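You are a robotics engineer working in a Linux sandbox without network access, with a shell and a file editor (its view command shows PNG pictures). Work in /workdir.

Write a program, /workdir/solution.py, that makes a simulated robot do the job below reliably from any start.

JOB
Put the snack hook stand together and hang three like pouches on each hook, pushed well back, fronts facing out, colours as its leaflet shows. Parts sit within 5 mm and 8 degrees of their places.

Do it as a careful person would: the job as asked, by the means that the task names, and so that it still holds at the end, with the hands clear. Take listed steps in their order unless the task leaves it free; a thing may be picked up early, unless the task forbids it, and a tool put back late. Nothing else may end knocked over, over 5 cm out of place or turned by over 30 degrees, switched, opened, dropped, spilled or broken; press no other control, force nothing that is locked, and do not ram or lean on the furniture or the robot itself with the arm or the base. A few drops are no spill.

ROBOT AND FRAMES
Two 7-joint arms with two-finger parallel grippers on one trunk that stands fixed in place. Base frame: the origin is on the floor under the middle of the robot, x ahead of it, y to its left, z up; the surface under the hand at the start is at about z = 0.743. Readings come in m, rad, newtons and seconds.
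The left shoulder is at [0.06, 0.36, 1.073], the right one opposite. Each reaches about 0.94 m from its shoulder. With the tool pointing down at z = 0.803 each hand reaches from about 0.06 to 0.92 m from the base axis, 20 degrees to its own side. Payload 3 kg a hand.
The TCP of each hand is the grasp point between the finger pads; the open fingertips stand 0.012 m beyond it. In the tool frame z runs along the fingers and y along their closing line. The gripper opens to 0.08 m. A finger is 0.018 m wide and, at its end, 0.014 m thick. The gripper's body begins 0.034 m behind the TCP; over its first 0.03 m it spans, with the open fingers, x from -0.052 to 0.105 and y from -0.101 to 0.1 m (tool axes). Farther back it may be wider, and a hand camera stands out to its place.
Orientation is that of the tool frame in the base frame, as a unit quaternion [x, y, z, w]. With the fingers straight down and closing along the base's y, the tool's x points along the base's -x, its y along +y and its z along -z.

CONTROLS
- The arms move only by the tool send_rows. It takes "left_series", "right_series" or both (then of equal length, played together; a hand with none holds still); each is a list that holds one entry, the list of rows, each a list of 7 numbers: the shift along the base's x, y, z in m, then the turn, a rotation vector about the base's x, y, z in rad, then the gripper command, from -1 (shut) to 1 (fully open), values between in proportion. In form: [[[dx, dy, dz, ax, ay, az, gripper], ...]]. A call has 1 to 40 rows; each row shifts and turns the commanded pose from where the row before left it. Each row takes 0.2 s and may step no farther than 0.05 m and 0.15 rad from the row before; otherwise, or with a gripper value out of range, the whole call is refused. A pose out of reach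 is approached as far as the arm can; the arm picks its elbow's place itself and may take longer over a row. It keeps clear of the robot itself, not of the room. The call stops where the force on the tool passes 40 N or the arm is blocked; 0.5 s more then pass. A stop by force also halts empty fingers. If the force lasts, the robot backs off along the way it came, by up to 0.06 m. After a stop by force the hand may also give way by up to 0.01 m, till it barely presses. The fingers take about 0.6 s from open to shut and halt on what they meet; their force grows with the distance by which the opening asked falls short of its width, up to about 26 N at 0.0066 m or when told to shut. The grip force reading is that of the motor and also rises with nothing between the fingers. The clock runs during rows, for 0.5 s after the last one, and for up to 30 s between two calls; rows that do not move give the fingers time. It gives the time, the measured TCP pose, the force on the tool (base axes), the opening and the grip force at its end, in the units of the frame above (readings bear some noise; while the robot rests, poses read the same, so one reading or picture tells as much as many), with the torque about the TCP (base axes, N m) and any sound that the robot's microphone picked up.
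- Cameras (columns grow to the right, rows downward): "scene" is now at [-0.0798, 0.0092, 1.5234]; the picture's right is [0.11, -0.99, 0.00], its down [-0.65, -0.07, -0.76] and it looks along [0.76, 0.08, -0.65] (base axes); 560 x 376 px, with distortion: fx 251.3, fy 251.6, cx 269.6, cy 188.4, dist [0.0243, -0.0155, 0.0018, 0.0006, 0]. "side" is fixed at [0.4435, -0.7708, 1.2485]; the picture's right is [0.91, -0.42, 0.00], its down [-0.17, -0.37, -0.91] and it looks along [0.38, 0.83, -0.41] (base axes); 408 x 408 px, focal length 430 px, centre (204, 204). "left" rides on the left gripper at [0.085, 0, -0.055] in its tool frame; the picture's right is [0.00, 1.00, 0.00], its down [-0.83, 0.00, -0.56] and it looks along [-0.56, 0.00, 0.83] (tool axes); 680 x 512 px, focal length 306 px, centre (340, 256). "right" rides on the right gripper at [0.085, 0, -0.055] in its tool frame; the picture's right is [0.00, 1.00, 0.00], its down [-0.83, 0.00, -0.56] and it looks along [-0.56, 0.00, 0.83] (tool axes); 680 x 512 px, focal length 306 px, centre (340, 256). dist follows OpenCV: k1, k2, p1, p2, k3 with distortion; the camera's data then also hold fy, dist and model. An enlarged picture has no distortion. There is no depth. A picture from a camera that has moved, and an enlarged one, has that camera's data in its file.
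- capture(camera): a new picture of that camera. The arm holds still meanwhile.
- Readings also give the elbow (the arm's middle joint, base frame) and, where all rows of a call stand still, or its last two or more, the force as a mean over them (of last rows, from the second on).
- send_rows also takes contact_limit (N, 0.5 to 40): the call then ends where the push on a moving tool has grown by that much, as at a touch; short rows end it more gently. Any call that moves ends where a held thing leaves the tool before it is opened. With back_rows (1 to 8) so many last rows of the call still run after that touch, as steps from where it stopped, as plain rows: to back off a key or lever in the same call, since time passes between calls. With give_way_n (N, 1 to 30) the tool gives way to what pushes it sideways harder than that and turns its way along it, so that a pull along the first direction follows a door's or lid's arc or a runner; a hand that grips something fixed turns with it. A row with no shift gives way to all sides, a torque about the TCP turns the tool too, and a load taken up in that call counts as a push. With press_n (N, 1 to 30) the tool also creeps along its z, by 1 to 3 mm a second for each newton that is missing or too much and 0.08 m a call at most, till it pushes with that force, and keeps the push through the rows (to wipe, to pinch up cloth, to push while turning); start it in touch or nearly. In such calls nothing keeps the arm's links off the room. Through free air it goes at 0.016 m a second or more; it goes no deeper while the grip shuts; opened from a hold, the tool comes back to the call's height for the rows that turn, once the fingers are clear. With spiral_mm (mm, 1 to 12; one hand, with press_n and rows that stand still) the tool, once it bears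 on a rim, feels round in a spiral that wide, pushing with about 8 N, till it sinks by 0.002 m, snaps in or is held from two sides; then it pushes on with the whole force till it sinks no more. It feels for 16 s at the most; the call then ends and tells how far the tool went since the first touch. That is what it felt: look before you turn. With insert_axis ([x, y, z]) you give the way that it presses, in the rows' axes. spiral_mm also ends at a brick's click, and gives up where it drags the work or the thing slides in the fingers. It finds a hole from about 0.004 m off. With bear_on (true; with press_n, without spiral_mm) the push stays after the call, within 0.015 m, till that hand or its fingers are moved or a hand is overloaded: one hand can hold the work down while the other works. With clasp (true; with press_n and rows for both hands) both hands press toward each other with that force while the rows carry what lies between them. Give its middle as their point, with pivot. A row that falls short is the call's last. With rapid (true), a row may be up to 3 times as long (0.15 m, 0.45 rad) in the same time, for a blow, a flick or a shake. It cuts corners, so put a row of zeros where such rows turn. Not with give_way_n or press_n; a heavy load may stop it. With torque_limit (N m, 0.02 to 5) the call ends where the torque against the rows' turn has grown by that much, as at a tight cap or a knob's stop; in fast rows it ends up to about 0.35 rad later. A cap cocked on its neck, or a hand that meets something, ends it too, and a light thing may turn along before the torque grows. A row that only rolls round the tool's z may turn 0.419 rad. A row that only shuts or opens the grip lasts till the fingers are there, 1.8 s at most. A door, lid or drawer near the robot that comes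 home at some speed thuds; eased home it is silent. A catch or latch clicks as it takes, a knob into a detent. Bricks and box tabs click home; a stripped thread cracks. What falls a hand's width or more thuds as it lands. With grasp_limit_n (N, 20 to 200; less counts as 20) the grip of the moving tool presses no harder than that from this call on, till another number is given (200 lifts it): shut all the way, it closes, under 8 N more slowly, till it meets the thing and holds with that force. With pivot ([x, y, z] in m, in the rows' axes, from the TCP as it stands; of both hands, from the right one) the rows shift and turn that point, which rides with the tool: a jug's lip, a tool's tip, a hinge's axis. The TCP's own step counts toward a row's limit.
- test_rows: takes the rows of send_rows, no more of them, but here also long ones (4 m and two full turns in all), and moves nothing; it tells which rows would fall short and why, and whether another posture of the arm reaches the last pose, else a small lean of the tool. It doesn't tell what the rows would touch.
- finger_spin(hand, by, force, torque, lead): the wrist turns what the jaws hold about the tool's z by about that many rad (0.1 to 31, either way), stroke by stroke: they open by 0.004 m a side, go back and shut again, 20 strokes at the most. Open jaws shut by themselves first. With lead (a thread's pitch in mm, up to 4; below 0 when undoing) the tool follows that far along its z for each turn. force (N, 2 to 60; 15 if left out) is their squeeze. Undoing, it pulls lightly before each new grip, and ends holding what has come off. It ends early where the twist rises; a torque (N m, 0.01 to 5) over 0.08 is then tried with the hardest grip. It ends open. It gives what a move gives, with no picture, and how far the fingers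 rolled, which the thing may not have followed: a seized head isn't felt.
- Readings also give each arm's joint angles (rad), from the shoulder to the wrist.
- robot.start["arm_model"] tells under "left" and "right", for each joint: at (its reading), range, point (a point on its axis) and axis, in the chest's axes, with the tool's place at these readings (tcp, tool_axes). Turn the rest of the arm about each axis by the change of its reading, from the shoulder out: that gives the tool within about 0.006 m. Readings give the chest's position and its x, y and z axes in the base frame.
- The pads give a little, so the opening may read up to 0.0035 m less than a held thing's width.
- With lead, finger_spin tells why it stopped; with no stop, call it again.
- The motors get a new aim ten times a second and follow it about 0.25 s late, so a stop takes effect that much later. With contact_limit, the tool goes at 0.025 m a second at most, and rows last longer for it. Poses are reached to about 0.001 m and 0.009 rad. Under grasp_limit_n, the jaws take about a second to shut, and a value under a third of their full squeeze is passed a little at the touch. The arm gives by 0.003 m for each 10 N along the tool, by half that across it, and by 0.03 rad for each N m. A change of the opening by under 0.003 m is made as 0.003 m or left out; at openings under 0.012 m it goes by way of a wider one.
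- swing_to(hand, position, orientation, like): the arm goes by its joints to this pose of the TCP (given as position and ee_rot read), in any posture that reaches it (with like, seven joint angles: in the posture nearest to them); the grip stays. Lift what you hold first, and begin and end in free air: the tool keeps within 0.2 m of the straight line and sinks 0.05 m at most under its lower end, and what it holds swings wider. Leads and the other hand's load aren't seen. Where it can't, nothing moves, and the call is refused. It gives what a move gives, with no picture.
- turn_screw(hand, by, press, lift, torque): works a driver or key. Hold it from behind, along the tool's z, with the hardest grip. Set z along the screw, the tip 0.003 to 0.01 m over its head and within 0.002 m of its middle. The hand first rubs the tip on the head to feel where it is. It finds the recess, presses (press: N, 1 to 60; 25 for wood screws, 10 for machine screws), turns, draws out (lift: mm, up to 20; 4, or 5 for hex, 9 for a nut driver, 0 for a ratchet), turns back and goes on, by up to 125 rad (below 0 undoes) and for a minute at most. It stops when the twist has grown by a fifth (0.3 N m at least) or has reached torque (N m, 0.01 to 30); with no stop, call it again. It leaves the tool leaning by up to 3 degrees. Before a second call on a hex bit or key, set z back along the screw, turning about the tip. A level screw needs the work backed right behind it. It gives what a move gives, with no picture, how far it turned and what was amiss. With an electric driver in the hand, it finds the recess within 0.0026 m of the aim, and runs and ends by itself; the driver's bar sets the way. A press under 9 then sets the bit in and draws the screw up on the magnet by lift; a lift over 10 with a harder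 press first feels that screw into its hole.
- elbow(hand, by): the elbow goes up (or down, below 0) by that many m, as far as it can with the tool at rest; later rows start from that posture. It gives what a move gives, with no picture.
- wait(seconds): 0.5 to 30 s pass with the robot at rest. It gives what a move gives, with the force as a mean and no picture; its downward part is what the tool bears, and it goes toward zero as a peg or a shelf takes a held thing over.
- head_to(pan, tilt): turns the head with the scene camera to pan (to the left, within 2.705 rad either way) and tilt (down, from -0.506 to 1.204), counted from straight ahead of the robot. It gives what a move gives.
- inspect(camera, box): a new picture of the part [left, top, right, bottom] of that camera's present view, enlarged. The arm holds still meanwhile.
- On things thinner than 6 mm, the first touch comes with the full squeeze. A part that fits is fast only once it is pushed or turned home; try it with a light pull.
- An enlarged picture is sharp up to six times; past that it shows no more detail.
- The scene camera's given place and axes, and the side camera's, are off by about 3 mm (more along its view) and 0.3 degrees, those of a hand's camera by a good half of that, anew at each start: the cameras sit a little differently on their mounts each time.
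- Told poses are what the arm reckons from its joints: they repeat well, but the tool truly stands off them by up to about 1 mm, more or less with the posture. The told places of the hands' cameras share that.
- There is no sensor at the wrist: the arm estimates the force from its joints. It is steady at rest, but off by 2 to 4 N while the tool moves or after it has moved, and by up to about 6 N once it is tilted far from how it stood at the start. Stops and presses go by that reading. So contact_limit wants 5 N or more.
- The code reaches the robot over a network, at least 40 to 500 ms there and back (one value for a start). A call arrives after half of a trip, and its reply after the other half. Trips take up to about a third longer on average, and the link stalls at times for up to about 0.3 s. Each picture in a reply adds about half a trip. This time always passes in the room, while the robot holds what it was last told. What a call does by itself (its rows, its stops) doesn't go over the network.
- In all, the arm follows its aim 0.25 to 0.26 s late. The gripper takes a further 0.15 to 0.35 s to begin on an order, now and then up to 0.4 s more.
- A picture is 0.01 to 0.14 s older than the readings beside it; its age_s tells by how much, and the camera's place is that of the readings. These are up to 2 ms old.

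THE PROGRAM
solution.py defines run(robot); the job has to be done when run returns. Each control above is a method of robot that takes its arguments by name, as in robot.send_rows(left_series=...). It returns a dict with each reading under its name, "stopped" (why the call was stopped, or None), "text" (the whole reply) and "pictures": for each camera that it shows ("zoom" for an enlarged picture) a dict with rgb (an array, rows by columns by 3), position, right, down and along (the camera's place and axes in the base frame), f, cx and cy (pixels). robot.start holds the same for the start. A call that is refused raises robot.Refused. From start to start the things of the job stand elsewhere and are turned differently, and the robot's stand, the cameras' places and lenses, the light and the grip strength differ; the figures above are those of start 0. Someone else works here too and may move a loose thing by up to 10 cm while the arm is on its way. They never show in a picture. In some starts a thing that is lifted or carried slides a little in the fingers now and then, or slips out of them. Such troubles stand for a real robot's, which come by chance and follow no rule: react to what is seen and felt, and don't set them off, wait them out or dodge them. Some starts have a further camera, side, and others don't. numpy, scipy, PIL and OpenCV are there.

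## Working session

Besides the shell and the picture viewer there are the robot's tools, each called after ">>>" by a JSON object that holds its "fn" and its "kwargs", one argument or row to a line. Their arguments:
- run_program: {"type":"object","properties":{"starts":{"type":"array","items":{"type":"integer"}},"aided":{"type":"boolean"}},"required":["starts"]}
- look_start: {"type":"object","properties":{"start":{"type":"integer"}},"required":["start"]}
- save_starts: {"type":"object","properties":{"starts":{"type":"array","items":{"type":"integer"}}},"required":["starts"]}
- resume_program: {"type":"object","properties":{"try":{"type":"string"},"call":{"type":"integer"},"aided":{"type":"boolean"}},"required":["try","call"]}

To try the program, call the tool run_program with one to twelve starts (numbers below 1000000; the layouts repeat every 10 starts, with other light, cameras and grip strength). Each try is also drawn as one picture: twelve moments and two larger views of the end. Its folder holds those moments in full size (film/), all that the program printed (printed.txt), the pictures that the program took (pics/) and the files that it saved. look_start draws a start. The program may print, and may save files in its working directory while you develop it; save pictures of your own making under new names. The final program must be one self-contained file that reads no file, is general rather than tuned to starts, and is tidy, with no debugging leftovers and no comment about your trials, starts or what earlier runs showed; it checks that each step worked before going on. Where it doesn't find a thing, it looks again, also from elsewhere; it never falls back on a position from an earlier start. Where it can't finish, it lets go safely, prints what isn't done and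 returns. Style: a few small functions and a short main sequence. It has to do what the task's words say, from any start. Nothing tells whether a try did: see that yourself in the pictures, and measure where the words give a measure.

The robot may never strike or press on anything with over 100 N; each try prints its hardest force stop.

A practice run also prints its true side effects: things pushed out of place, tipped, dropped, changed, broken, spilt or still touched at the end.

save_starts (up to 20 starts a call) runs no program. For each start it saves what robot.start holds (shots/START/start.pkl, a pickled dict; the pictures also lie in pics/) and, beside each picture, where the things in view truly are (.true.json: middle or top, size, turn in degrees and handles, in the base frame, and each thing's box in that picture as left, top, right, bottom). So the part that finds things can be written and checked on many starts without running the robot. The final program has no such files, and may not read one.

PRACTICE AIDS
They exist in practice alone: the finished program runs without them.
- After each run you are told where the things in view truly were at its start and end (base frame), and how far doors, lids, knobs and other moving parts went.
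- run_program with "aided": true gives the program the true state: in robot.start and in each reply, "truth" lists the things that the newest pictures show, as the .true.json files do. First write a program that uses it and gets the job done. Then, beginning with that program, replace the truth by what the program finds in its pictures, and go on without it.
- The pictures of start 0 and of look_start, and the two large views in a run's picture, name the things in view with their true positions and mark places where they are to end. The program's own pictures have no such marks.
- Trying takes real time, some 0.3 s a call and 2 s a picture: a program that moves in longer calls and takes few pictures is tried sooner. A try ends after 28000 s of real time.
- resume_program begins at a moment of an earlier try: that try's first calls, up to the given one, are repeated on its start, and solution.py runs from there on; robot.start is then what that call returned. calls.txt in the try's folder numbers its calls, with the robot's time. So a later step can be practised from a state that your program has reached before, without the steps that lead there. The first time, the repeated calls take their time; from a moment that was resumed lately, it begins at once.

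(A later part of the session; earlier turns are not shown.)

View /workdir/v/a.png

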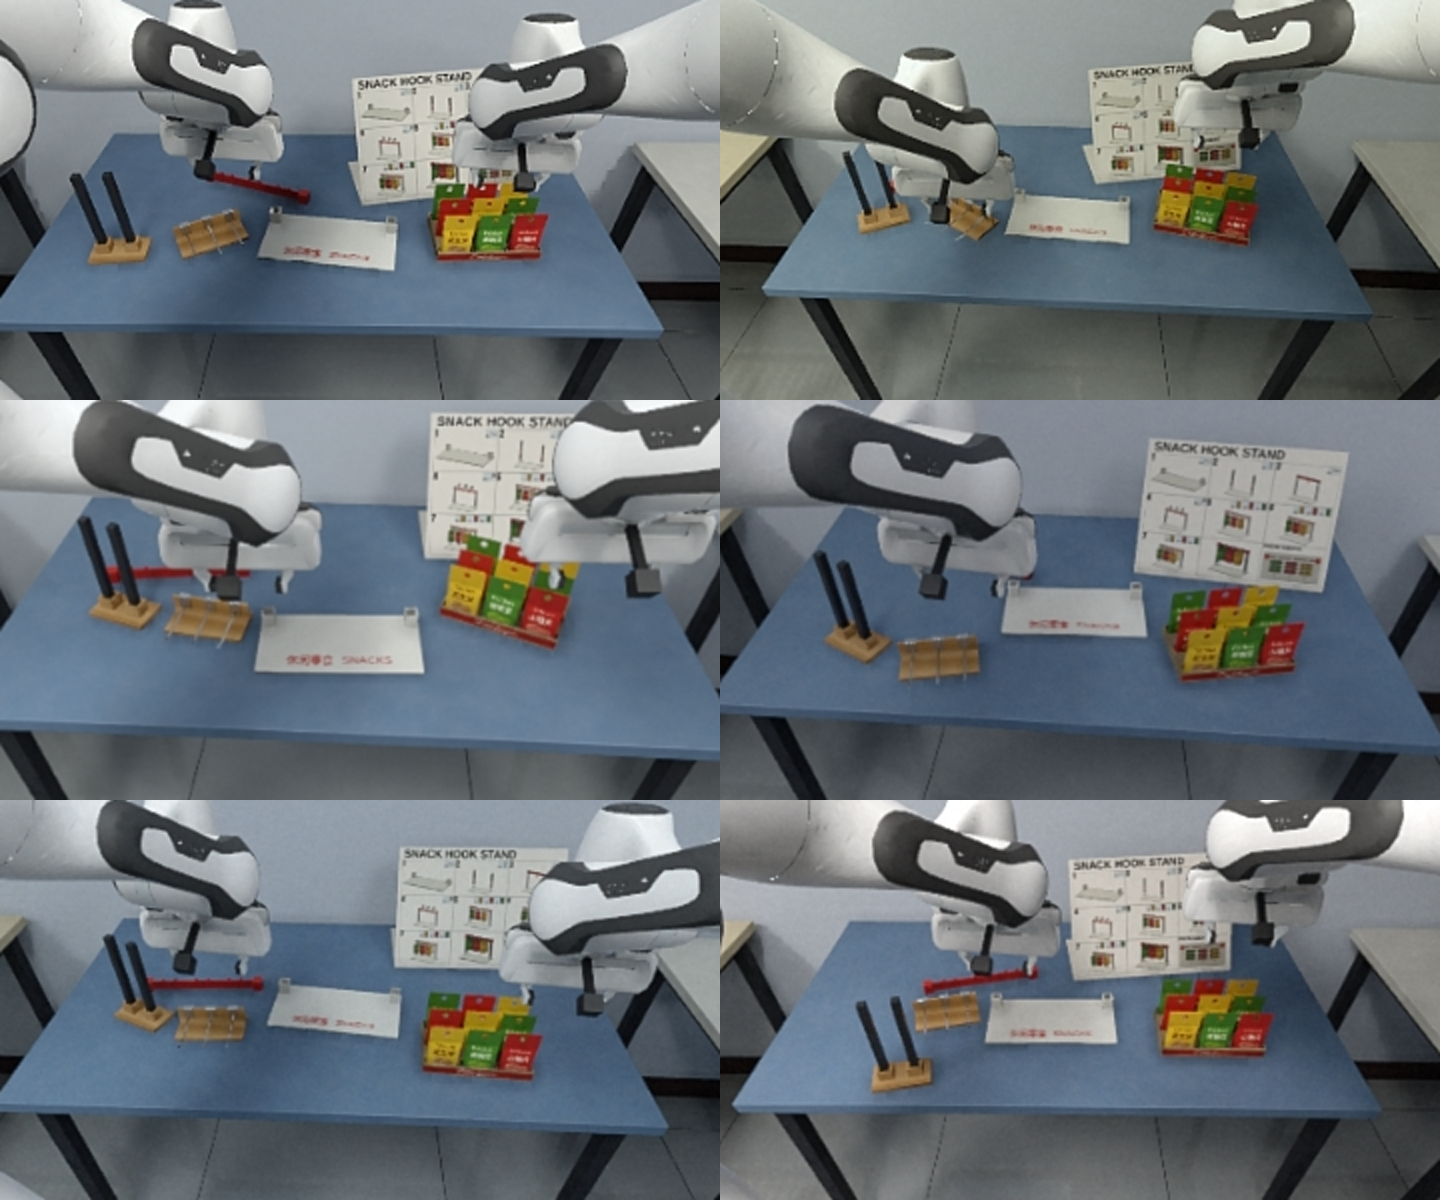

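View /workdir/v/b.png

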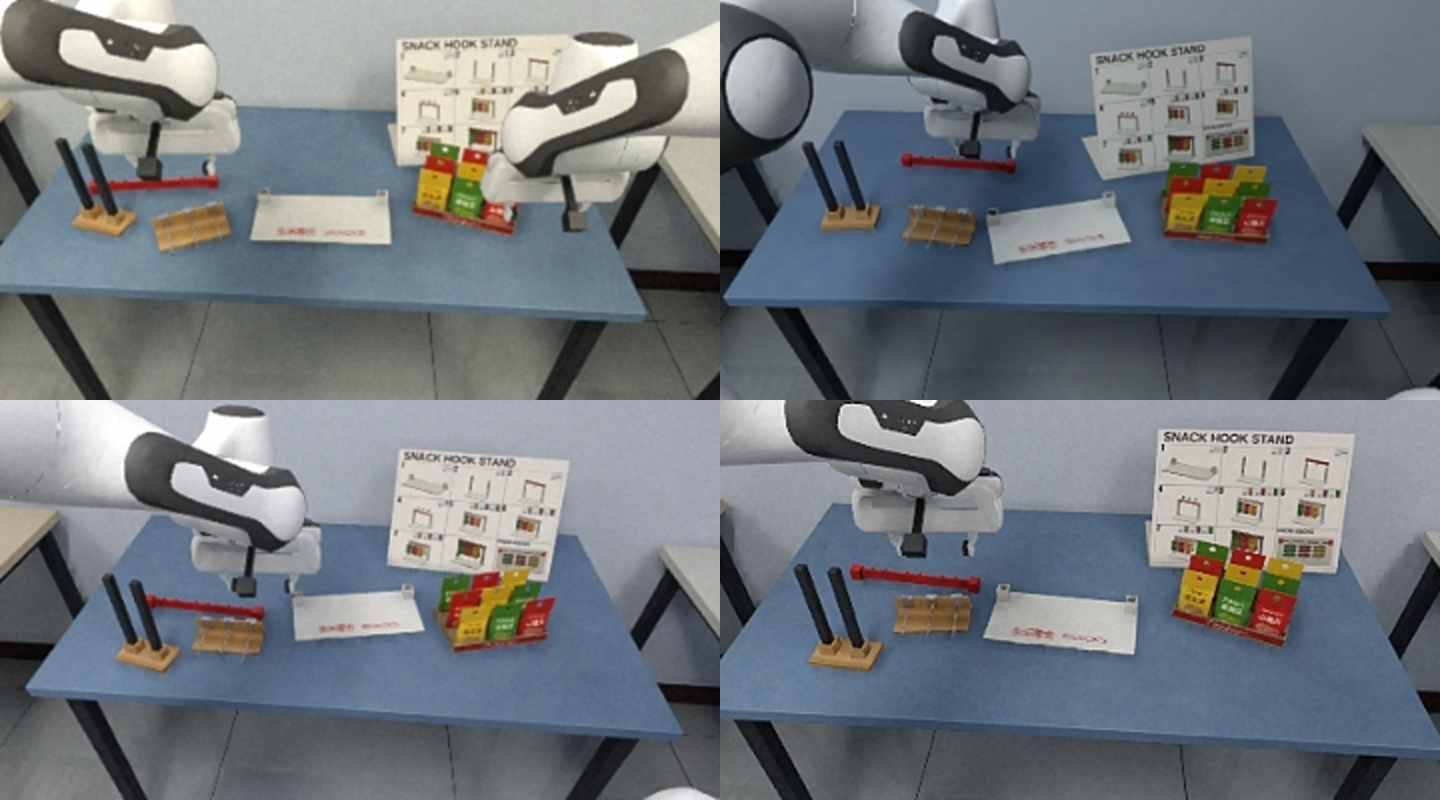

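```bash
cd /workdir; cat > solution.py <<'E'
import numpy as np, pickle
def run(robot):
    def z(cam,box):
        r=robot.inspect(camera=cam,box=box)
        print(r['text']); 
        p=r['pictures']['zoom']; print({a:(b if a!='rgb' else b.shape) for a,b in p.items()})
        return r
    z('scene',[300,90,420,185])
    z('scene',[305,100,365,145])
    z('scene',[355,100,415,145])
    z('scene',[305,135,365,180])
    z('scene',[355,135,415,180])
    z('scene',[135,150,195,215])
    z('scene',[180,185,240,230])
    z('scene',[235,160,320,210])
    z('scene',[315,165,395,225])
    r=robot.capture(camera='left'); print(r['text'], r.keys())
    r=robot.send_rows(left_series=[[[0.02,0.02,0,0,0,0,1]]*3]); print(r['text'], r.keys(), list(r['pictures']))
    r=robot.test_rows(left_series=[[[0.6,0.02,0,0,0,0,1]]]); print(r['text'], r.keys())
    r=robot.test_rows(left_series=[[[0.1,0.02,0,0,0,0,1]]]); print(r['text'], r.keys())
E
```

```text
(no output)
```

>>> {"fn": "run_program", "kwargs": {
  "starts": [3],
  "aided": true
}}

```text
start 3: the program ran to its end; ended at 3 s after 13 calls; force stops 0; side effects: none; picture: runs/002_start3/film.png
truly, at the start (base frame, m): hook stand base middle [0.815, 0.141, 0.756], turned -82.0 degrees; square upright middle [0.657, 0.585, 0.849], turned -111.0 degrees; square upright middle [0.636, 0.53, 0.849], turned -111.0 degrees; cross bar middle [0.947, 0.402, 0.753], turned -101.0 degrees; display hook middle [0.579, 0.415, 0.77], turned -72.0 degrees; pea snack pouch middle [0.694, -0.189, 0.798], turned -73.0 degrees; pea snack pouch middle [0.768, -0.243, 0.798], turned -73.0 degrees; pea snack pouch middle [0.779, -0.087, 0.798], turned -73.0 degrees; display hook middle [0.594, 0.368, 0.77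], turned -72.0 degrees; haw sweet pouch middle [0.715, -0.259, 0.798], turned -73.0 degrees; haw sweet pouch middle [0.726, -0.103, 0.798], turned -73.0 degrees; haw sweet pouch middle [0.8, -0.157, 0.798], turned -73.0 degrees; display hook middle [0.61, 0.32, 0.77], turned -72.0 degrees; peanut snack pouch middle [0.673, -0.119, 0.798], turned -73.0 degrees; peanut snack pouch middle [0.747, -0.173, 0.798], turned -73.0 degrees; peanut snack pouch middle [0.82, -0.227, 0.798], turned -73.0 degrees
truly, at the end (base frame, m): hook stand base middle [0.815, 0.141, 0.756], turned -82.0 degrees; square upright middle [0.657, 0.585, 0.849], turned -111.0 degrees; square upright middle [0.636, 0.53, 0.849], turned -111.0 degrees; cross bar middle [0.947, 0.402, 0.753], turned -101.0 degrees; display hook middle [0.579, 0.415, 0.77], turned -72.0 degrees; pea snack pouch middle [0.694, -0.189, 0.798], turned -73.0 degrees; pea snack pouch middle [0.768, -0.243, 0.798], turned -73.0 degrees; pea snack pouch middle [0.779, -0.087, 0.798], turned -73.0 degrees; display hook middle [0.594, 0.368, 0.77], turned -72.0 degrees; haw sweet pouch middle [0.715, -0.259, 0.798], turned -73.0 degrees; haw sweet pouch middle [0.726, -0.103, 0.798], turned -73.0 degrees; haw sweet pouch middle [0.8, -0.157, 0.798], turned -73.0 degrees; display hook middle [0.61, 0.32, 0.77], turned -72.0 degrees; peanut snack pouch middle [0.673, -0.119, 0.798], turned -73.0 degrees; peanut snack pouch middle [0.747, -0.173, 0.798], turned -73.0 degrees; peanut snack pouch middle [0.82, -0.227, 0.798], turned -73.0 degrees
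45,  1.522 ]), 'right': array([ 0.1721, -0.9851,  0.    ]), 'down': array([-0.6533, -0.1141, -0.7485]), 'along': array([ 0.7373,  0.1288, -0.6632]), 'f': 2315.8, 'cx': 777.3, 'cy': 29.0, 'age_s': 0.02, 'rgb': (375, 560, 3)}
6.60 times; it has an f, cx and cy of its own
{'position': array([-0.0813,  0.0145,  1.522 ]), 'right': array([ 0.1721, -0.9851,  0.    ]), 'down': array([-0.6533, -0.1141, -0.7485]), 'along': array([ 0.7373,  0.1288, -0.6632]), 'f': 1828.3, 'cx': 228.0, 'cy': 210.1, 'age_s': 0.039, 'rgb': (375, 560, 3)}
6.27 times; it has an f, cx and cy of its own
{'position': array([-0.0813,  0.0145,  1.522 ]), 'right': array([ 0.1721, -0.9851,  0.    ]), 'down': array([-0.6533, -0.1141, -0.7485]), 'along': array([ 0.7373,  0.1288, -0.6632]), 'f': 1738.5, 'cx': -253.6, 'cy': 146.6, 'age_s': 0.049, 'rgb': (375, 560, 3)}
taken dict_keys(['stopped', 'text', 'taken', 'truth', 'pictures'])
t: 2.4
left_position: [0.5457, 0.309, 1.0561]
left_ee_rot: [0.001, 1.0, -0.001, 0.0]
left_force: [-0.7, -0.3, 0.3]
left_wrist_torque: [-0.06, 0.04, 0.02]
left_grip_width: 0.08
left_grip_force: 0.1
left_joint angles: [0.035, -0.159, 0.066, 2.292, 0.014, 1.009, 0.093]
left_elbow: [0.0911, 0.3529, 1.398]
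right_position: [0.3817, -0.6296, 1.0168]
right_ee_rot: [-0.001, 1.0, 0.0, 0.0]
right_force: [-1.0, 0.1, 0.3]
right_wrist_torque: [-0.01, -0.16, -0.01]
right_grip_width: 0.08
right_grip_force: 0.1
right_joint angles: [-0.707, -0.316, 0.01, 2.562, 0.003, 0.897, -0.702]
right_elbow: [0.0451, -0.346, 1.399]
left joints allow a turn about the tool's z of: [3.84, -1.92]
chest position: [-0.0003, -0.0002, 1.0731]
chest axes: [[1.0, 0.0, 0.0001], [0.0, 1.0, 0.0002], [-0.0001, -0.0002, 1.0]]
head pan, tilt: [0.173, 0.724] dict_keys(['stopped', 'text', 't', 'left_position', 'left_ee_rot', 'left_force', 'left_wrist_torque', 'left_grip_width', 'left_grip_force', 'left_joint angles', 'left_elbow', 'right_position', 'right_ee_rot', 'right_force', 'right_wrist_torque', 'right_grip_width', 'right_grip_force', 'right_joint angles', 'right_elbow', "left joints allow a turn about the tool's z of", 'chest position', 'chest axes', 'head pan, tilt', 'truth', 'pictures']) []
left hand would fall short: row 1 (row 1: the arm is stretched; short by 0.304 m and 0.0 rad; no clear posture reaches the last pose from here) dict_keys(['stopped', 'text', 'left hand would fall short', 'truth', 'pictures'])
every row is in reach dict_keys(['stopped', 'text', 'every row is in reach', 'truth', 'pictures'])
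```

```bash
cd /workdir; ls -R runs | head -70; cat runs/002_start3/calls.txt; head -20 runs/002_start3/printed.txt; cat > mont.py <<'E'
import sys, cv2, numpy as np
# mont.py out cols scale files...
out,cols,sc=sys.argv[1],int(sys.argv[2]),float(sys.argv[3])
ims=[]
for f in sys.argv[4:]:
    im=cv2.imread(f)
    im=cv2.resize(im,None,fx=sc,fy=sc,interpolation=cv2.INTER_CUBIC if sc>1 else cv2.INTER_AREA)
    cv2.putText(im,f.split('/')[-1][:-4],(3,12),0,0.45,(0,255,255),1)
    ims.append(im)
h=max(i.shape[0] for i in ims); w=max(i.shape[1] for i in ims)
rows=(len(ims)+cols-1)//cols
a=np.zeros((rows*h,cols*w,3),np.uint8)
for k,i in enumerate(ims):
    a[k//cols*h:k//cols*h+i.shape[0],k%cols*w:k%cols*w+i.shape[1]]=i
cv2.imwrite(out,a)
E
python3 mont.py v/a.png 3 1 runs/002_start3/pics/*zoom*.png
```

```text
runs:
002_start3

runs/002_start3:
calls.txt
film
film.png
pics
printed.txt
solution.py

runs/002_start3/film:
00_0s.png
01_0s.png
02_0s.png
03_0s.png
04_0s.png
05_0s.png
06_3s.png
07_3s.png
08_3s.png
09_3s.png
10_3s.png
11_3s.png

runs/002_start3/pics:
000_left.json
000_left.png
000_right.json
000_right.png
000_scene.json
000_scene.png
000_side.json
000_side.png
001_zoom.json
001_zoom.png
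002_zoom.json
002_zoom.png
003_zoom.json
003_zoom.png
004_zoom.json
004_zoom.png
005_zoom.json
005_zoom.png
006_zoom.json
006_zoom.png
007_zoom.json
007_zoom.png
008_zoom.json
008_zoom.png
009_zoom.json
009_zoom.png
010_left.json
010_left.png
1 0.1 s inspect
2 0.2 s inspect
3 0.3 s inspect
4 0.4 s inspect
5 0.6 s inspect
6 0.7 s inspect
7 0.8 s inspect
8 0.9 s inspect
9 1.0 s inspect
10 1.1 s capture
11 2.4 s send_rows
12 2.4 s test_rows
13 2.5 s test_rows
3.96 times; it has an f, cx and cy of its own
{'position': array([-0.0813,  0.0145,  1.522 ]), 'right': array([ 0.1721, -0.9851,  0.    ]), 'down': array([-0.6533, -0.1141, -0.7485]), 'along': array([ 0.7373,  0.1288, -0.6632]), 'f': 1098.1, 'cx': -76.3, 'cy': 388.8, 'age_s': 0.021, 'rgb': (375, 560, 3)}
8.36 times; it has an f, cx and cy of its own
{'position': array([-0.0813,  0.0145,  1.522 ]), 'right': array([ 0.1721, -0.9851,  0.    ]), 'down': array([-0.6533, -0.1141, -0.7485]), 'along': array([ 0.7373,  0.1288, -0.6632]), 'f': 2315.8, 'cx': -264.9, 'cy': 737.0, 'age_s': 0.04, 'rgb': (375, 560, 3)}
8.37 times; it has an f, cx and cy of its own
{'position': array([-0.0813,  0.0145,  1.522 ]), 'right': array([ 0.1721, -0.9851,  0.    ]), 'down': array([-0.6533, -0.1141, -0.7485]), 'along': array([ 0.7373,  0.1288, -0.6632]), 'f': 2320.1, 'cx': -680.9, 'cy': 737.6, 'age_s': 0.027, 'rgb': (375, 560, 3)}
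8.36 times; it has an f, cx and cy of its own
{'position': array([-0.0813,  0.0145,  1.522 ]), 'right': array([ 0.1721, -0.9851,  0.    ]), 'down': array([-0.6533, -0.1141, -0.7485]), 'along': array([ 0.7373,  0.1288, -0.6632]), 'f': 2315.8, 'cx': -265.3, 'cy': 445.4, 'age_s': 0.047, 'rgb': (375, 560, 3)}
8.39 times; it has an f, cx and cy of its own
{'position': array([-0.0813,  0.0145,  1.522 ]), 'right': array([ 0.1721, -0.9851,  0.    ]), 'down': array([-0.6533, -0.1141, -0.7485]), 'along': array([ 0.7373,  0.1288, -0.6632]), 'f': 2324.4, 'cx': -683.1, 'cy': 446.3, 'age_s': 0.023, 'rgb': (375, 560, 3)}
5.79 times; it has an f, cx and cy of its own
{'position': array([-0.0813,  0.0145,  1.522 ]), 'right': array([ 0.1721, -0.9851,  0.    ]), 'down': array([-0.6533, -0.1141, -0.7485]), 'along': array([ 0.7373,  0.1288, -0.6632]), 'f': 1605.1, 'cx': 883.9, 'cy': 222.2, 'age_s': 0.043, 'rgb': (375, 560, 3)}
8.36 times; it has an f, cx and cy of its own
{'position': array([-0.0813,  0.0145,  1.522 ]), 'right': array([ 0.1721, -0.9851,  0.    ]), 'down': array([-0.6533, -0.1141, -0.7485]), 'along': array([ 0.7373,  0.1288, -0.6632]), 'f': 2315.8, 'cx': 777.3, 'cy': 29.0, 'age_s': 0.02, 'rgb': (375, 560, 3)}
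6.60 times; it has an f, cx and cy of its own
{'position': array([-0.0813,  0.0145,  1.522 ]), 'right': array([ 0.1721, -0.9851,  0.    ]), 'down': array([-0.6533, -0.1141, -0.7485]), 'along': array([ 0.7373,  0.1288, -0.6632]), 'f': 1828.3, 'cx': 228.0, 'cy': 210.1, 'age_s': 0.039, 'rgb': (375, 560, 3)}
6.27 times; it has an f, cx and cy of its own
{'position': array([-0.0813,  0.0145,  1.522 ]), 'right': array([ 0.1721, -0.9851,  0.    ]), 'down': array([-0.6533, -0.1141, -0.7485]), 'along': array([ 0.7373,  0.1288, -0.6632]), 'f': 1738.5, 'cx': -253.6, 'cy': 146.6, 'age_s': 0.049, 'rgb': (375, 560, 3)}
taken dict_keys(['stopped', 'text', 'taken', 'truth', 'pictures'])
t: 2.4
```

View /workdir/v/a.png

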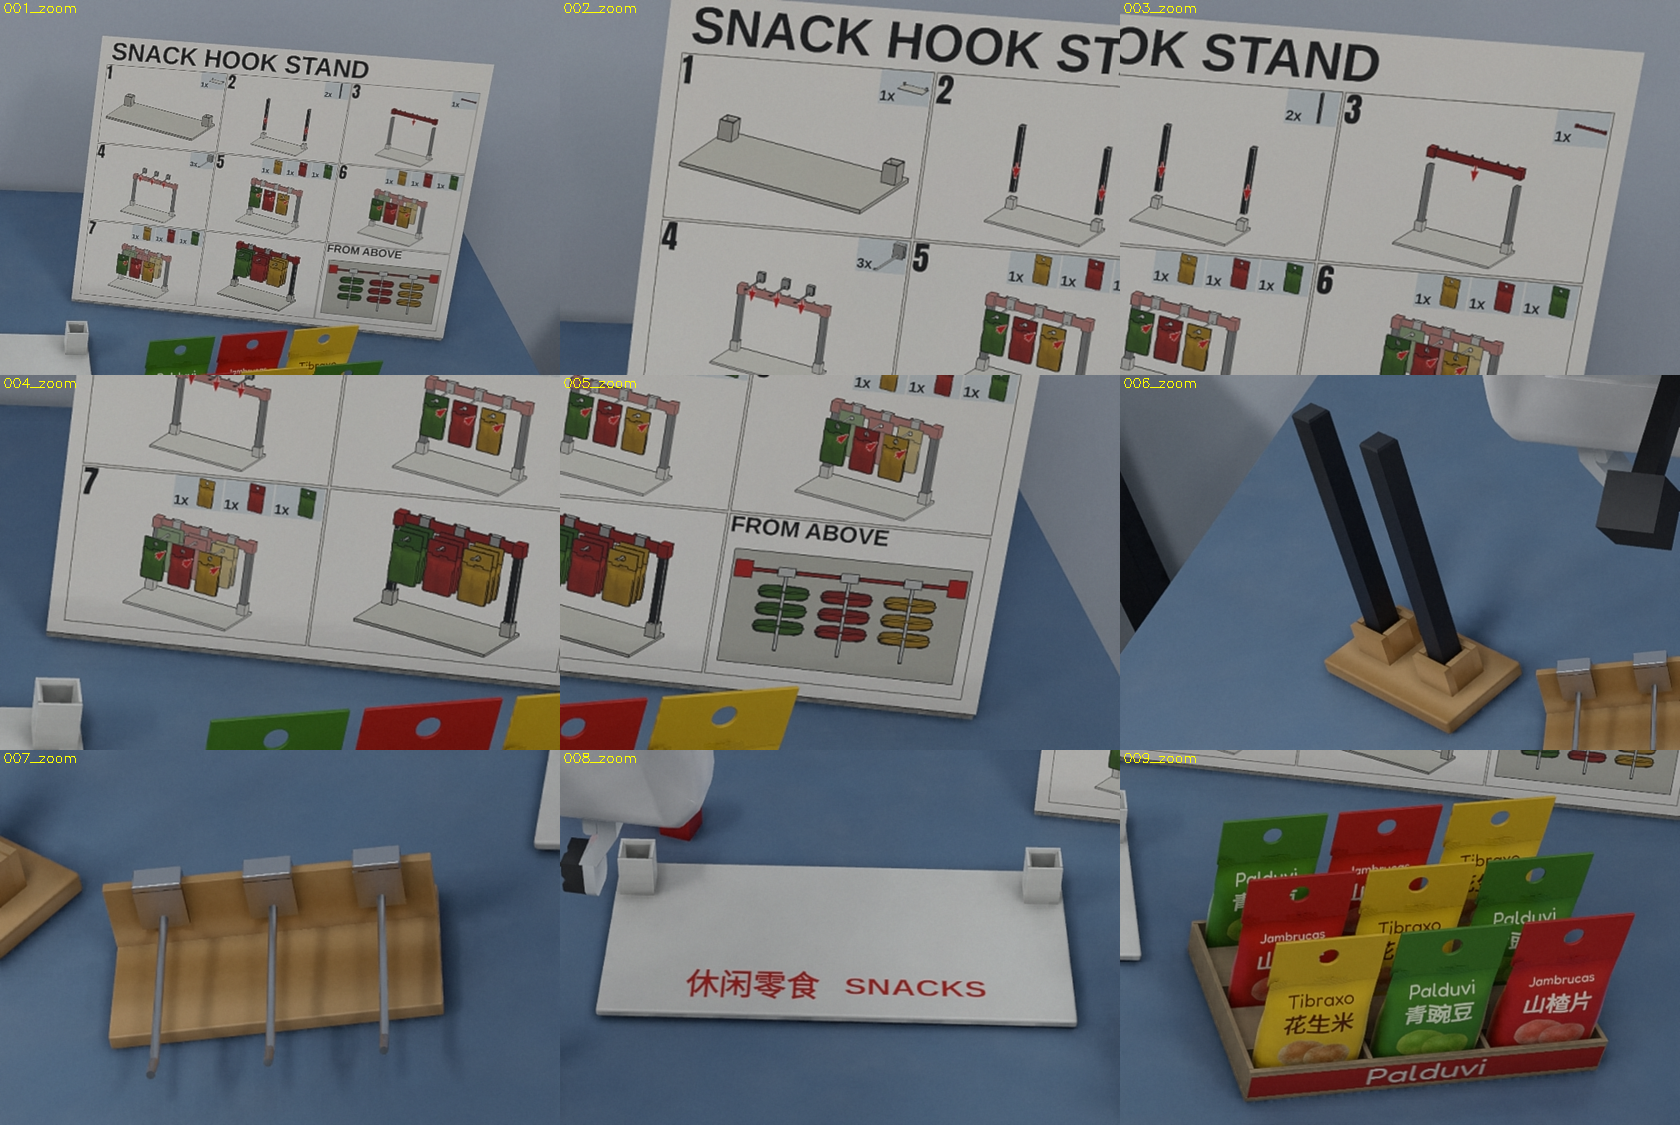

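```bash
cd /workdir; mkdir -p dev; cat > dev/lib0.py <<'E'
import numpy as np, pickle, cv2
from scipy.spatial.transform import Rotation as Rot
np.set_printoptions(precision=4,suppress=True,linewidth=160)
DOWN=np.diag([-1.,1,-1])
def rz(a): return Rot.from_rotvec([0,0,a]).as_matrix()
def ry(a): return Rot.from_rotvec([0,a,0]).as_matrix()
def rx(a): return Rot.from_rotvec([a,0,0]).as_matrix()
D=np.pi/180
def tool(yaw=0,lean=0,roll=0):
    "lean: fingers swing outward from straight down"
    return rz(yaw*D)@ry(-lean*D)@DOWN@rz(roll*D)
class Bot:
    def __init__(s,robot):
        s.r=robot; s.last=robot.start; s.g={h:min(1,robot.start[h+'_grip_width']/0.04-1) if robot.start[h+'_grip_force']<5 else -1 for h in('left','right')}
        s.truth=robot.start.get('truth')
    def upd(s,r):
        if 'left_position' in r: s.last=r
        if r.get('truth'): s.truth=r['truth']
        return r
    def pose(s,h): return np.array(s.last[h+'_position']),Rot.from_quat(s.last[h+'_ee_rot']).as_matrix()
    def show(s,h,tag=''):
        r=s.last
        extra={k:v for k,v in r.items() if k not in('text','truth','pictures','t','stopped') and not k.startswith(('left_','right_','chest','head','left joints','right joints'))}
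        print(tag,'t',r['t'],h,'p',r[h+'_position'],'q',r[h+'_ee_rot'],'F',r[h+'_force'],'T',r[h+'_wrist_torque'],'w',r[h+'_grip_width'],r[h+'_grip_force'],'J',r[h+'_joint angles'],'STOP' if r['stopped'] else '',r['stopped'] or '',extra or '')
    def move(s,h,p=None,R=None,step=0.04,turn=0.13,tag='move',still=0,**kw):
        p0,R0=s.pose(h)
        d=np.zeros(3) if p is None else np.array(p)-p0
        a=np.zeros(3) if R is None else Rot.from_matrix(R@R0.T).as_rotvec()
        n=max(1,int(np.ceil(max(np.linalg.norm(d)/step,np.linalg.norm(a)/turn))))
        rows=[[*map(float,d/n),*map(float,a/n),s.g[h]]]*n+[[0,0,0,0,0,0,s.g[h]]]*still
        for i in range(0,len(rows),40):
            r=s.upd(s.r.send_rows(**{h+'_series':[rows[i:i+40]]},**kw))
            if r['stopped']: break
        s.show(h,tag)
        return r
    def rel(s,h,d,**kw): return s.move(h,s.pose(h)[0]+d,**kw)
    def grip(s,h,w,**kw):
        s.g[h]=float(np.clip(w/0.04-1,-1,1))
        r=s.upd(s.r.send_rows(**{h+'_series':[[[0,0,0,0,0,0,s.g[h]]]*3]},**kw)); s.show(h,'grip'); return r
    def cap(s,c):
        r=s.upd(s.r.capture(camera=c)); return r['pictures'][c]
    def zoom(s,c,pic,P,rad):
        u,z=proj(pic,P); h=max(rad*pic['f']/z,pic['rgb'].shape[0]/12); H,W=pic['rgb'].shape[:2]; w=h*W/H
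        u=np.clip(u,[w,h],[W-w,H-h])
        r=s.upd(s.r.inspect(camera=c,box=[int(u[0]-w),int(u[1]-h),int(u[0]+w),int(u[1]+h)])); return r['pictures']['zoom']
    def look(s,h,P,R,dist):
        "put the hand camera at dist from P, looking at it"
        al=R@np.array([-0.563,0,0.8265]); c=np.array(P)-al*dist
        s.move(h,c-R@np.array([0.085,0,-0.055]),R,tag='look')
        return s.cap(h)
    def things(s,name): return [t for t in s.truth if name in t['name']]
def proj(pic,P):
    d=np.array(P)-pic['position']; z=d@pic['along']
    return np.stack([d@pic['right']/z*pic['f']+pic['cx'],d@pic['down']/z*pic['f']+pic['cy']],-1),z
E
cat > dev/e1.py <<'E'
def run(robot):
    b=Bot(robot)
    print(b.truth)
    T=list(b.truth)
    g=lambda n:[t for t in T if n in t['name']]
    base=g('base')[0]; bar=g('bar')[0]; hook=sorted(g('display'),key=lambda t:t['centre'][1])
    Rb=rz((base['yaw']+90)*D); c=np.array(base['centre'])
    sl=c+Rb@[0.06,0.135,0.015]; sr=c+Rb@[0.06,-0.135,0.015]
    h='left'
    p=b.look(h,sl,tool(0,-10),0.27); b.zoom(h,p,sl,0.03)
    p=b.look(h,sl,tool(0,25),0.2); b.zoom(h,p,sl,0.03)
    hc=np.array(hook[0]['centre']); Rh=rz((hook[0]['yaw']+90)*D)
    b.rel(h,[0,0,0.08])
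    p=b.look(h,hc,tool(0,-20),0.22); b.zoom(h,p,hc,0.06); b.zoom(h,p,hc+Rh@[0.05,0,0],0.03)
    p=b.look(h,hc,tool(0,15),0.22); b.zoom(h,p,hc,0.06); b.zoom(h,p,hc+Rh@[0.05,0,0],0.03)
    bc=np.array(bar['centre']); Rr=rz((bar['yaw']+90)*D)
    b.rel(h,[0,0,0.05])
    p=b.look(h,bc+Rr@[0,-0.1,0],tool(0,15),0.22); b.zoom(h,p,bc+Rr@[0,-0.135,0],0.03);b.zoom(h,p,bc+Rr@[0,-0.08,0],0.03);b.zoom(h,p,bc,0.03)
    p=b.look(h,bc+Rr@[0,-0.1,0],tool(0,-20),0.25); b.zoom(h,p,bc+Rr@[0,-0.135,0],0.03);b.zoom(h,p,bc+Rr@[0,-0.08,0],0.03);b.zoom(h,p,bc,0.03)
    b.move(h,[0.65,0.15,0.95],tool(85,0))
    p=b.look(h,hc,tool(87,32),0.25); b.zoom(h,p,hc,0.05); b.zoom(h,p,hc+Rh@[0.05,0,0],0.03); b.zoom(h,p,hc+Rh@[-0.05,0,0],0.03)
    b.rel(h,[0,0,0.2]); b.move(h,[0.5,0.3,1.1],tool())
    h='right'
    pc=np.array(sorted(g('pea snack'),key=lambda t:t['centre'][0])[0]['centre']); y=g('pea snack')[0]['yaw']+90
    b.move(h,[0.55,-0.4,1.0],tool())
    p=b.look(h,pc,tool(y,35),0.22); b.zoom(h,p,pc,0.06); b.zoom(h,p,pc+[0,0,0.04],0.03)
    b.rel(h,[0,0,0.13])
    pc=np.array(sorted(g('haw'),key=lambda t:t['centre'][0])[0]['centre'])
    b.move(h,[0.7,-0.55,0.95],tool(y+90,0))
    p=b.look(h,pc,tool(y+90,35),0.22); b.zoom(h,p,pc,0.06); b.zoom(h,p,pc+[0,0,0.04],0.03)
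    b.rel(h,[0,0,0.13])
    b.grip(h,0); b.cap(h)
    b.grip(h,0.016); b.cap(h)
E
cat dev/lib0.py dev/e1.py > solution.py
```

```text
(no output)
```

>>> {"fn": "run_program", "kwargs": {
  "starts": [8],
  "aided": true
}}

```text
start 8: the program ran to its end; ended at 62 s after 50 calls; force stops 0; side effects: none; picture: runs/003_start8/film.png
truly, at the start (base frame, m): hook stand base middle [0.793, -0.021, 0.763], turned -82.0 degrees; square upright middle [0.651, 0.46, 0.856], turned -106.0 degrees; square upright middle [0.635, 0.403, 0.856], turned -106.0 degrees; cross bar middle [0.794, 0.347, 0.76], turned -97.0 degrees; display hook middle [0.669, 0.317, 0.778], turned -93.0 degrees; pea snack pouch middle [0.712, -0.341, 0.805], turned -77.0 degrees; pea snack pouch middle [0.782, -0.4, 0.805], turned -77.0 degrees; pea snack pouch middle [0.803, -0.245, 0.805], turned -77.0 degrees; display hook middle [0.667, 0.267, 0.778], turned -93.0 degrees; haw sweet pouch middle [0.729, -0.412, 0.805], turned -77.0 degrees; haw sweet pouch middle [0.75, -0.258, 0.805], turned -77.0 degrees; haw sweet pouch middle [0.819, -0.316, 0.805], turned -77.0 degrees; display hook middle [0.665, 0.217, 0.778], turned -93.0 degrees; peanut snack pouch middle [0.696, -0.27, 0.805], turned -77.0 degrees; peanut snack pouch middle [0.766, -0.329, 0.805], turned -77.0 degrees; peanut snack pouch middle [0.836, -0.388, 0.805], turned -77.0 degrees
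truly, at the end (base frame, m): hook stand base middle [0.793, -0.021, 0.763], turned -82.0 degrees; square upright middle [0.651, 0.46, 0.856], turned -106.0 degrees; square upright middle [0.635, 0.403, 0.856], turned -106.0 degrees; cross bar middle [0.794, 0.347, 0.76], turned -97.0 degrees; display hook middle [0.669, 0.317, 0.778], turned -93.0 degrees; pea snack pouch middle [0.712, -0.341, 0.805], turned -77.0 degrees; pea snack pouch middle [0.782, -0.4, 0.805], turned -77.0 degrees; pea snack pouch middle [0.803, -0.245, 0.805], turned -77.0 degrees; display hook middle [0.667, 0.267, 0.778], turned -93.0 degrees; haw sweet pouch middle [0.729, -0.412, 0.805], turned -77.0 degrees; haw sweet pouch middle [0.75, -0.258, 0.805], turned -77.0 degrees; haw sweet pouch middle [0.819, -0.316, 0.805], turned -77.0 degrees; display hook middle [0.665, 0.217, 0.778], turned -93.0 degrees; peanut snack pouch middle [0.696, -0.27, 0.805], turned -77.0 degrees; peanut snack pouch middle [0.766, -0.329, 0.805], turned -77.0 degrees; peanut snack pouch middle [0.836, -0.388, 0.805], turned -77.0 degrees
 0.0 J [0.206, 0.513, -0.033, 1.981, -0.079, 0.398, 0.248]   
look t 23.3 left p [0.7814, 0.2484, 0.9224] q [0.001, 0.986, 0.0, -0.169] F [0.9, -0.3, 0.1] T [-0.02, 0.24, -0.14] w 0.08 0.1 J [0.131, 1.225, 0.028, 0.445, 0.023, 1.808, 0.145]   
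move t 29.0 left p [0.6508, 0.1501, 0.949] q [-0.678, 0.735, -0.002, 0.001] F [1.7, -0.4, -0.4] T [0.0, 0.27, -0.12] w 0.08 0.0 J [0.548, 0.375, -0.222, 1.899, 0.106, 0.874, 1.763]   
look t 30.9 left p [0.6583, 0.0905, 0.8781] q [-0.662, 0.699, 0.189, 0.196] F [1.5, 1.4, -1.1] T [-0.01, 0.08, 0.07] w 0.08 0.1 J [1.019, 0.815, -0.607, 1.541, -0.063, 1.152, 2.068]   
move t 35.2 left p [0.6575, 0.0896, 1.0776] q [-0.662, 0.699, 0.188, 0.196] F [-1.1, 1.5, -2.7] T [-0.1, -0.13, -0.11] w 0.08 0.0 J [1.096, 0.621, -0.742, 1.361, -0.105, 1.506, 1.948]   
move t 38.6 left p [0.5001, 0.3005, 1.0988] q [0.001, 1.0, -0.002, 0.003] F [2.5, -1.4, -0.3] T [0.02, 0.25, -0.05] w 0.08 0.1 J [1.138, -0.56, -0.883, 2.339, -0.454, 1.21, 0.503]   
move t 41.6 right p [0.5502, -0.3989, 1.0005] q [0.0, 1.0, -0.001, -0.001] F [-0.3, 0.4, -0.7] T [-0.16, -0.24, -0.02] w 0.08 0.0 J [-0.538, -0.082, 0.456, 2.351, 0.045, 0.867, -0.112]   
look t 43.8 right p [0.6104, -0.366, 0.8862] q [-0.107, 0.947, 0.033, 0.3] F [0.7, 2.2, -0.5] T [-0.3, -0.09, 0.04] w 0.08 0.0 J [-0.768, 0.396, 0.787, 2.538, 0.319, -0.293, -0.665]   
move t 47.4 right p [0.6101, -0.3662, 1.0166] q [-0.106, 0.948, 0.033, 0.3] F [-0.1, 3.4, -0.4] T [-0.46, -0.12, -0.13] w 0.08 0.2 J [-2.03, 0.145, 2.033, 2.545, 0.236, 0.066, -0.487]   
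move t 50.9 right p [0.6994, -0.549, 0.9505] q [0.784, -0.621, -0.002, 0.002] F [-0.7, 0.4, 1.1] T [-0.11, -0.15, 0.09] w 0.08 0.1 J [-1.004, 0.679, 0.873, 1.682, -0.586, 1.065, -1.745]   
look t 52.9 right p [0.7529, -0.5136, 0.8861] q [0.746, -0.595, -0.235, -0.186] F [-0.3, 1.1, 3.2] T [-0.22, -0.11, 0.08] w 0.08 0.1 J [-0.846, 1.171, 0.904, 1.087, -0.278, 1.438, -1.955]   
move t 56.3 right p [0.7526, -0.5152, 1.0163] q [0.745, -0.597, -0.233, -0.186] F [-0.1, -0.8, 1.5] T [-0.05, -0.08, -0.1] w 0.08 0.2 J [-0.834, 1.056, 0.979, 0.955, -0.237, 1.651, -1.885]   
grip t 58.6 right p [0.7528, -0.5142, 1.0165] q [0.745, -0.596, -0.234, -0.186] F [-1.7, 1.8, 0.2] T [-0.18, -0.18, -0.16] w 0.0 31.7 J [-0.833, 1.058, 0.981, 0.953, -0.237, 1.653, -1.885]   
grip t 61.2 right p [0.7528, -0.5143, 1.0165] q [0.745, -0.596, -0.234, -0.186] F [-1.7, 1.8, 0.5] T [-0.19, -0.17, -0.16] w 0.016 0.2 J [-0.833, 1.058, 0.981, 0.953, -0.237, 1.653, -1.885]
```

```bash
cd /workdir; tail -n +2 runs/003_start8/printed.txt | head -12; ls runs/003_start8/pics/*.png | wc -l; python3 mont.py v/a.png 3 0.9 $(ls runs/003_start8/pics/*.png | sed -n 5,13p); python3 mont.py v/b.png 3 0.9 $(ls runs/003_start8/pics/*.png | sed -n 14,22p);  python3 mont.py v/c.png 3 0.9 $(ls runs/003_start8/pics/*.png | sed -n 23,34p)
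```

```text
look t 2.5 left p [0.7879, 0.1225, 0.9582] q [-0.002, 0.997, 0.0, -0.083] F [0.0, -0.4, -0.3] T [-0.14, 0.1, -0.14] w 0.08 0.1 J [0.288, 1.206, 0.052, 0.405, 0.002, 1.689, 0.316]   {'left hand out of reach, approached as far as the arm can': 'row 7 (row 7: the arm is stretched; short by 0.009 m and 0.0 rad)'}
look t 5.9 left p [0.7619, 0.1198, 0.8661] q [0.001, 0.977, 0.001, 0.215] F [0.7, -0.3, -0.5] T [0.03, 0.05, -0.07] w 0.08 0.0 J [0.443, 0.71, -0.127, 1.726, -0.218, 0.311, 0.555]   
move t 8.4 left p [0.7618, 0.1211, 0.9447] q [0.002, 0.977, 0.0, 0.213] F [0.6, 0.4, -2.3] T [-0.02, 0.06, -0.16] w 0.08 0.0 J [0.433, 0.567, -0.11, 1.737, -0.204, 0.443, 0.517]   
look t 10.4 left p [0.6717, 0.2158, 0.9119] q [-0.002, 0.985, 0.0, -0.17] F [1.6, -1.3, -1.6] T [0.03, 0.23, -0.11] w 0.08 0.1 J [0.187, 0.613, 0.03, 1.557, 0.059, 1.307, 0.192]   
look t 14.0 left p [0.5946, 0.2177, 0.8902] q [0.003, 0.991, 0.001, 0.131] F [2.8, 0.2, -1.5] T [-0.03, 0.3, -0.05] w 0.08 0.1 J [0.321, 0.236, -0.068, 2.384, -0.19, 0.269, 0.428]   
move t 17.0 left p [0.595, 0.2179, 0.9398] q [0.003, 0.992, 0.0, 0.13] F [0.8, -0.1, -3.9] T [-0.1, 0.1, -0.12] w 0.08 0.0 J [0.311, 0.124, -0.051, 2.374, -0.159, 0.396, 0.394]   
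look t 18.7 left p [0.7111, 0.2468, 0.8726] q [-0.001, 0.992, 0.001, 0.128] F [-0.5, -0.2, -1.9] T [-0.1, -0.13, -0.07] w 0.08 0.0 J [0.206, 0.513, -0.033, 1.981, -0.079, 0.398, 0.248]   
look t 23.3 left p [0.7814, 0.2484, 0.9224] q [0.001, 0.986, 0.0, -0.169] F [0.9, -0.3, 0.1] T [-0.02, 0.24, -0.14] w 0.08 0.1 J [0.131, 1.225, 0.028, 0.445, 0.023, 1.808, 0.145]   
move t 29.0 left p [0.6508, 0.1501, 0.949] q [-0.678, 0.735, -0.002, 0.001] F [1.7, -0.4, -0.4] T [0.0, 0.27, -0.12] w 0.08 0.0 J [0.548, 0.375, -0.222, 1.899, 0.106, 0.874, 1.763]   
look t 30.9 left p [0.6583, 0.0905, 0.8781] q [-0.662, 0.699, 0.189, 0.196] F [1.5, 1.4, -1.1] T [-0.01, 0.08, 0.07] w 0.08 0.1 J [1.019, 0.815, -0.607, 1.541, -0.063, 1.152, 2.068]   
move t 35.2 left p [0.6575, 0.0896, 1.0776] q [-0.662, 0.699, 0.188, 0.196] F [-1.1, 1.5, -2.7] T [-0.1, -0.13, -0.11] w 0.08 0.0 J [1.096, 0.621, -0.742, 1.361, -0.105, 1.506, 1.948]   
move t 38.6 left p [0.5001, 0.3005, 1.0988] q [0.001, 1.0, -0.002, 0.003] F [2.5, -1.4, -0.3] T [0.02, 0.25, -0.05] w 0.08 0.1 J [1.138, -0.56, -0.883, 2.339, -0.454, 1.21, 0.503]   
34
```

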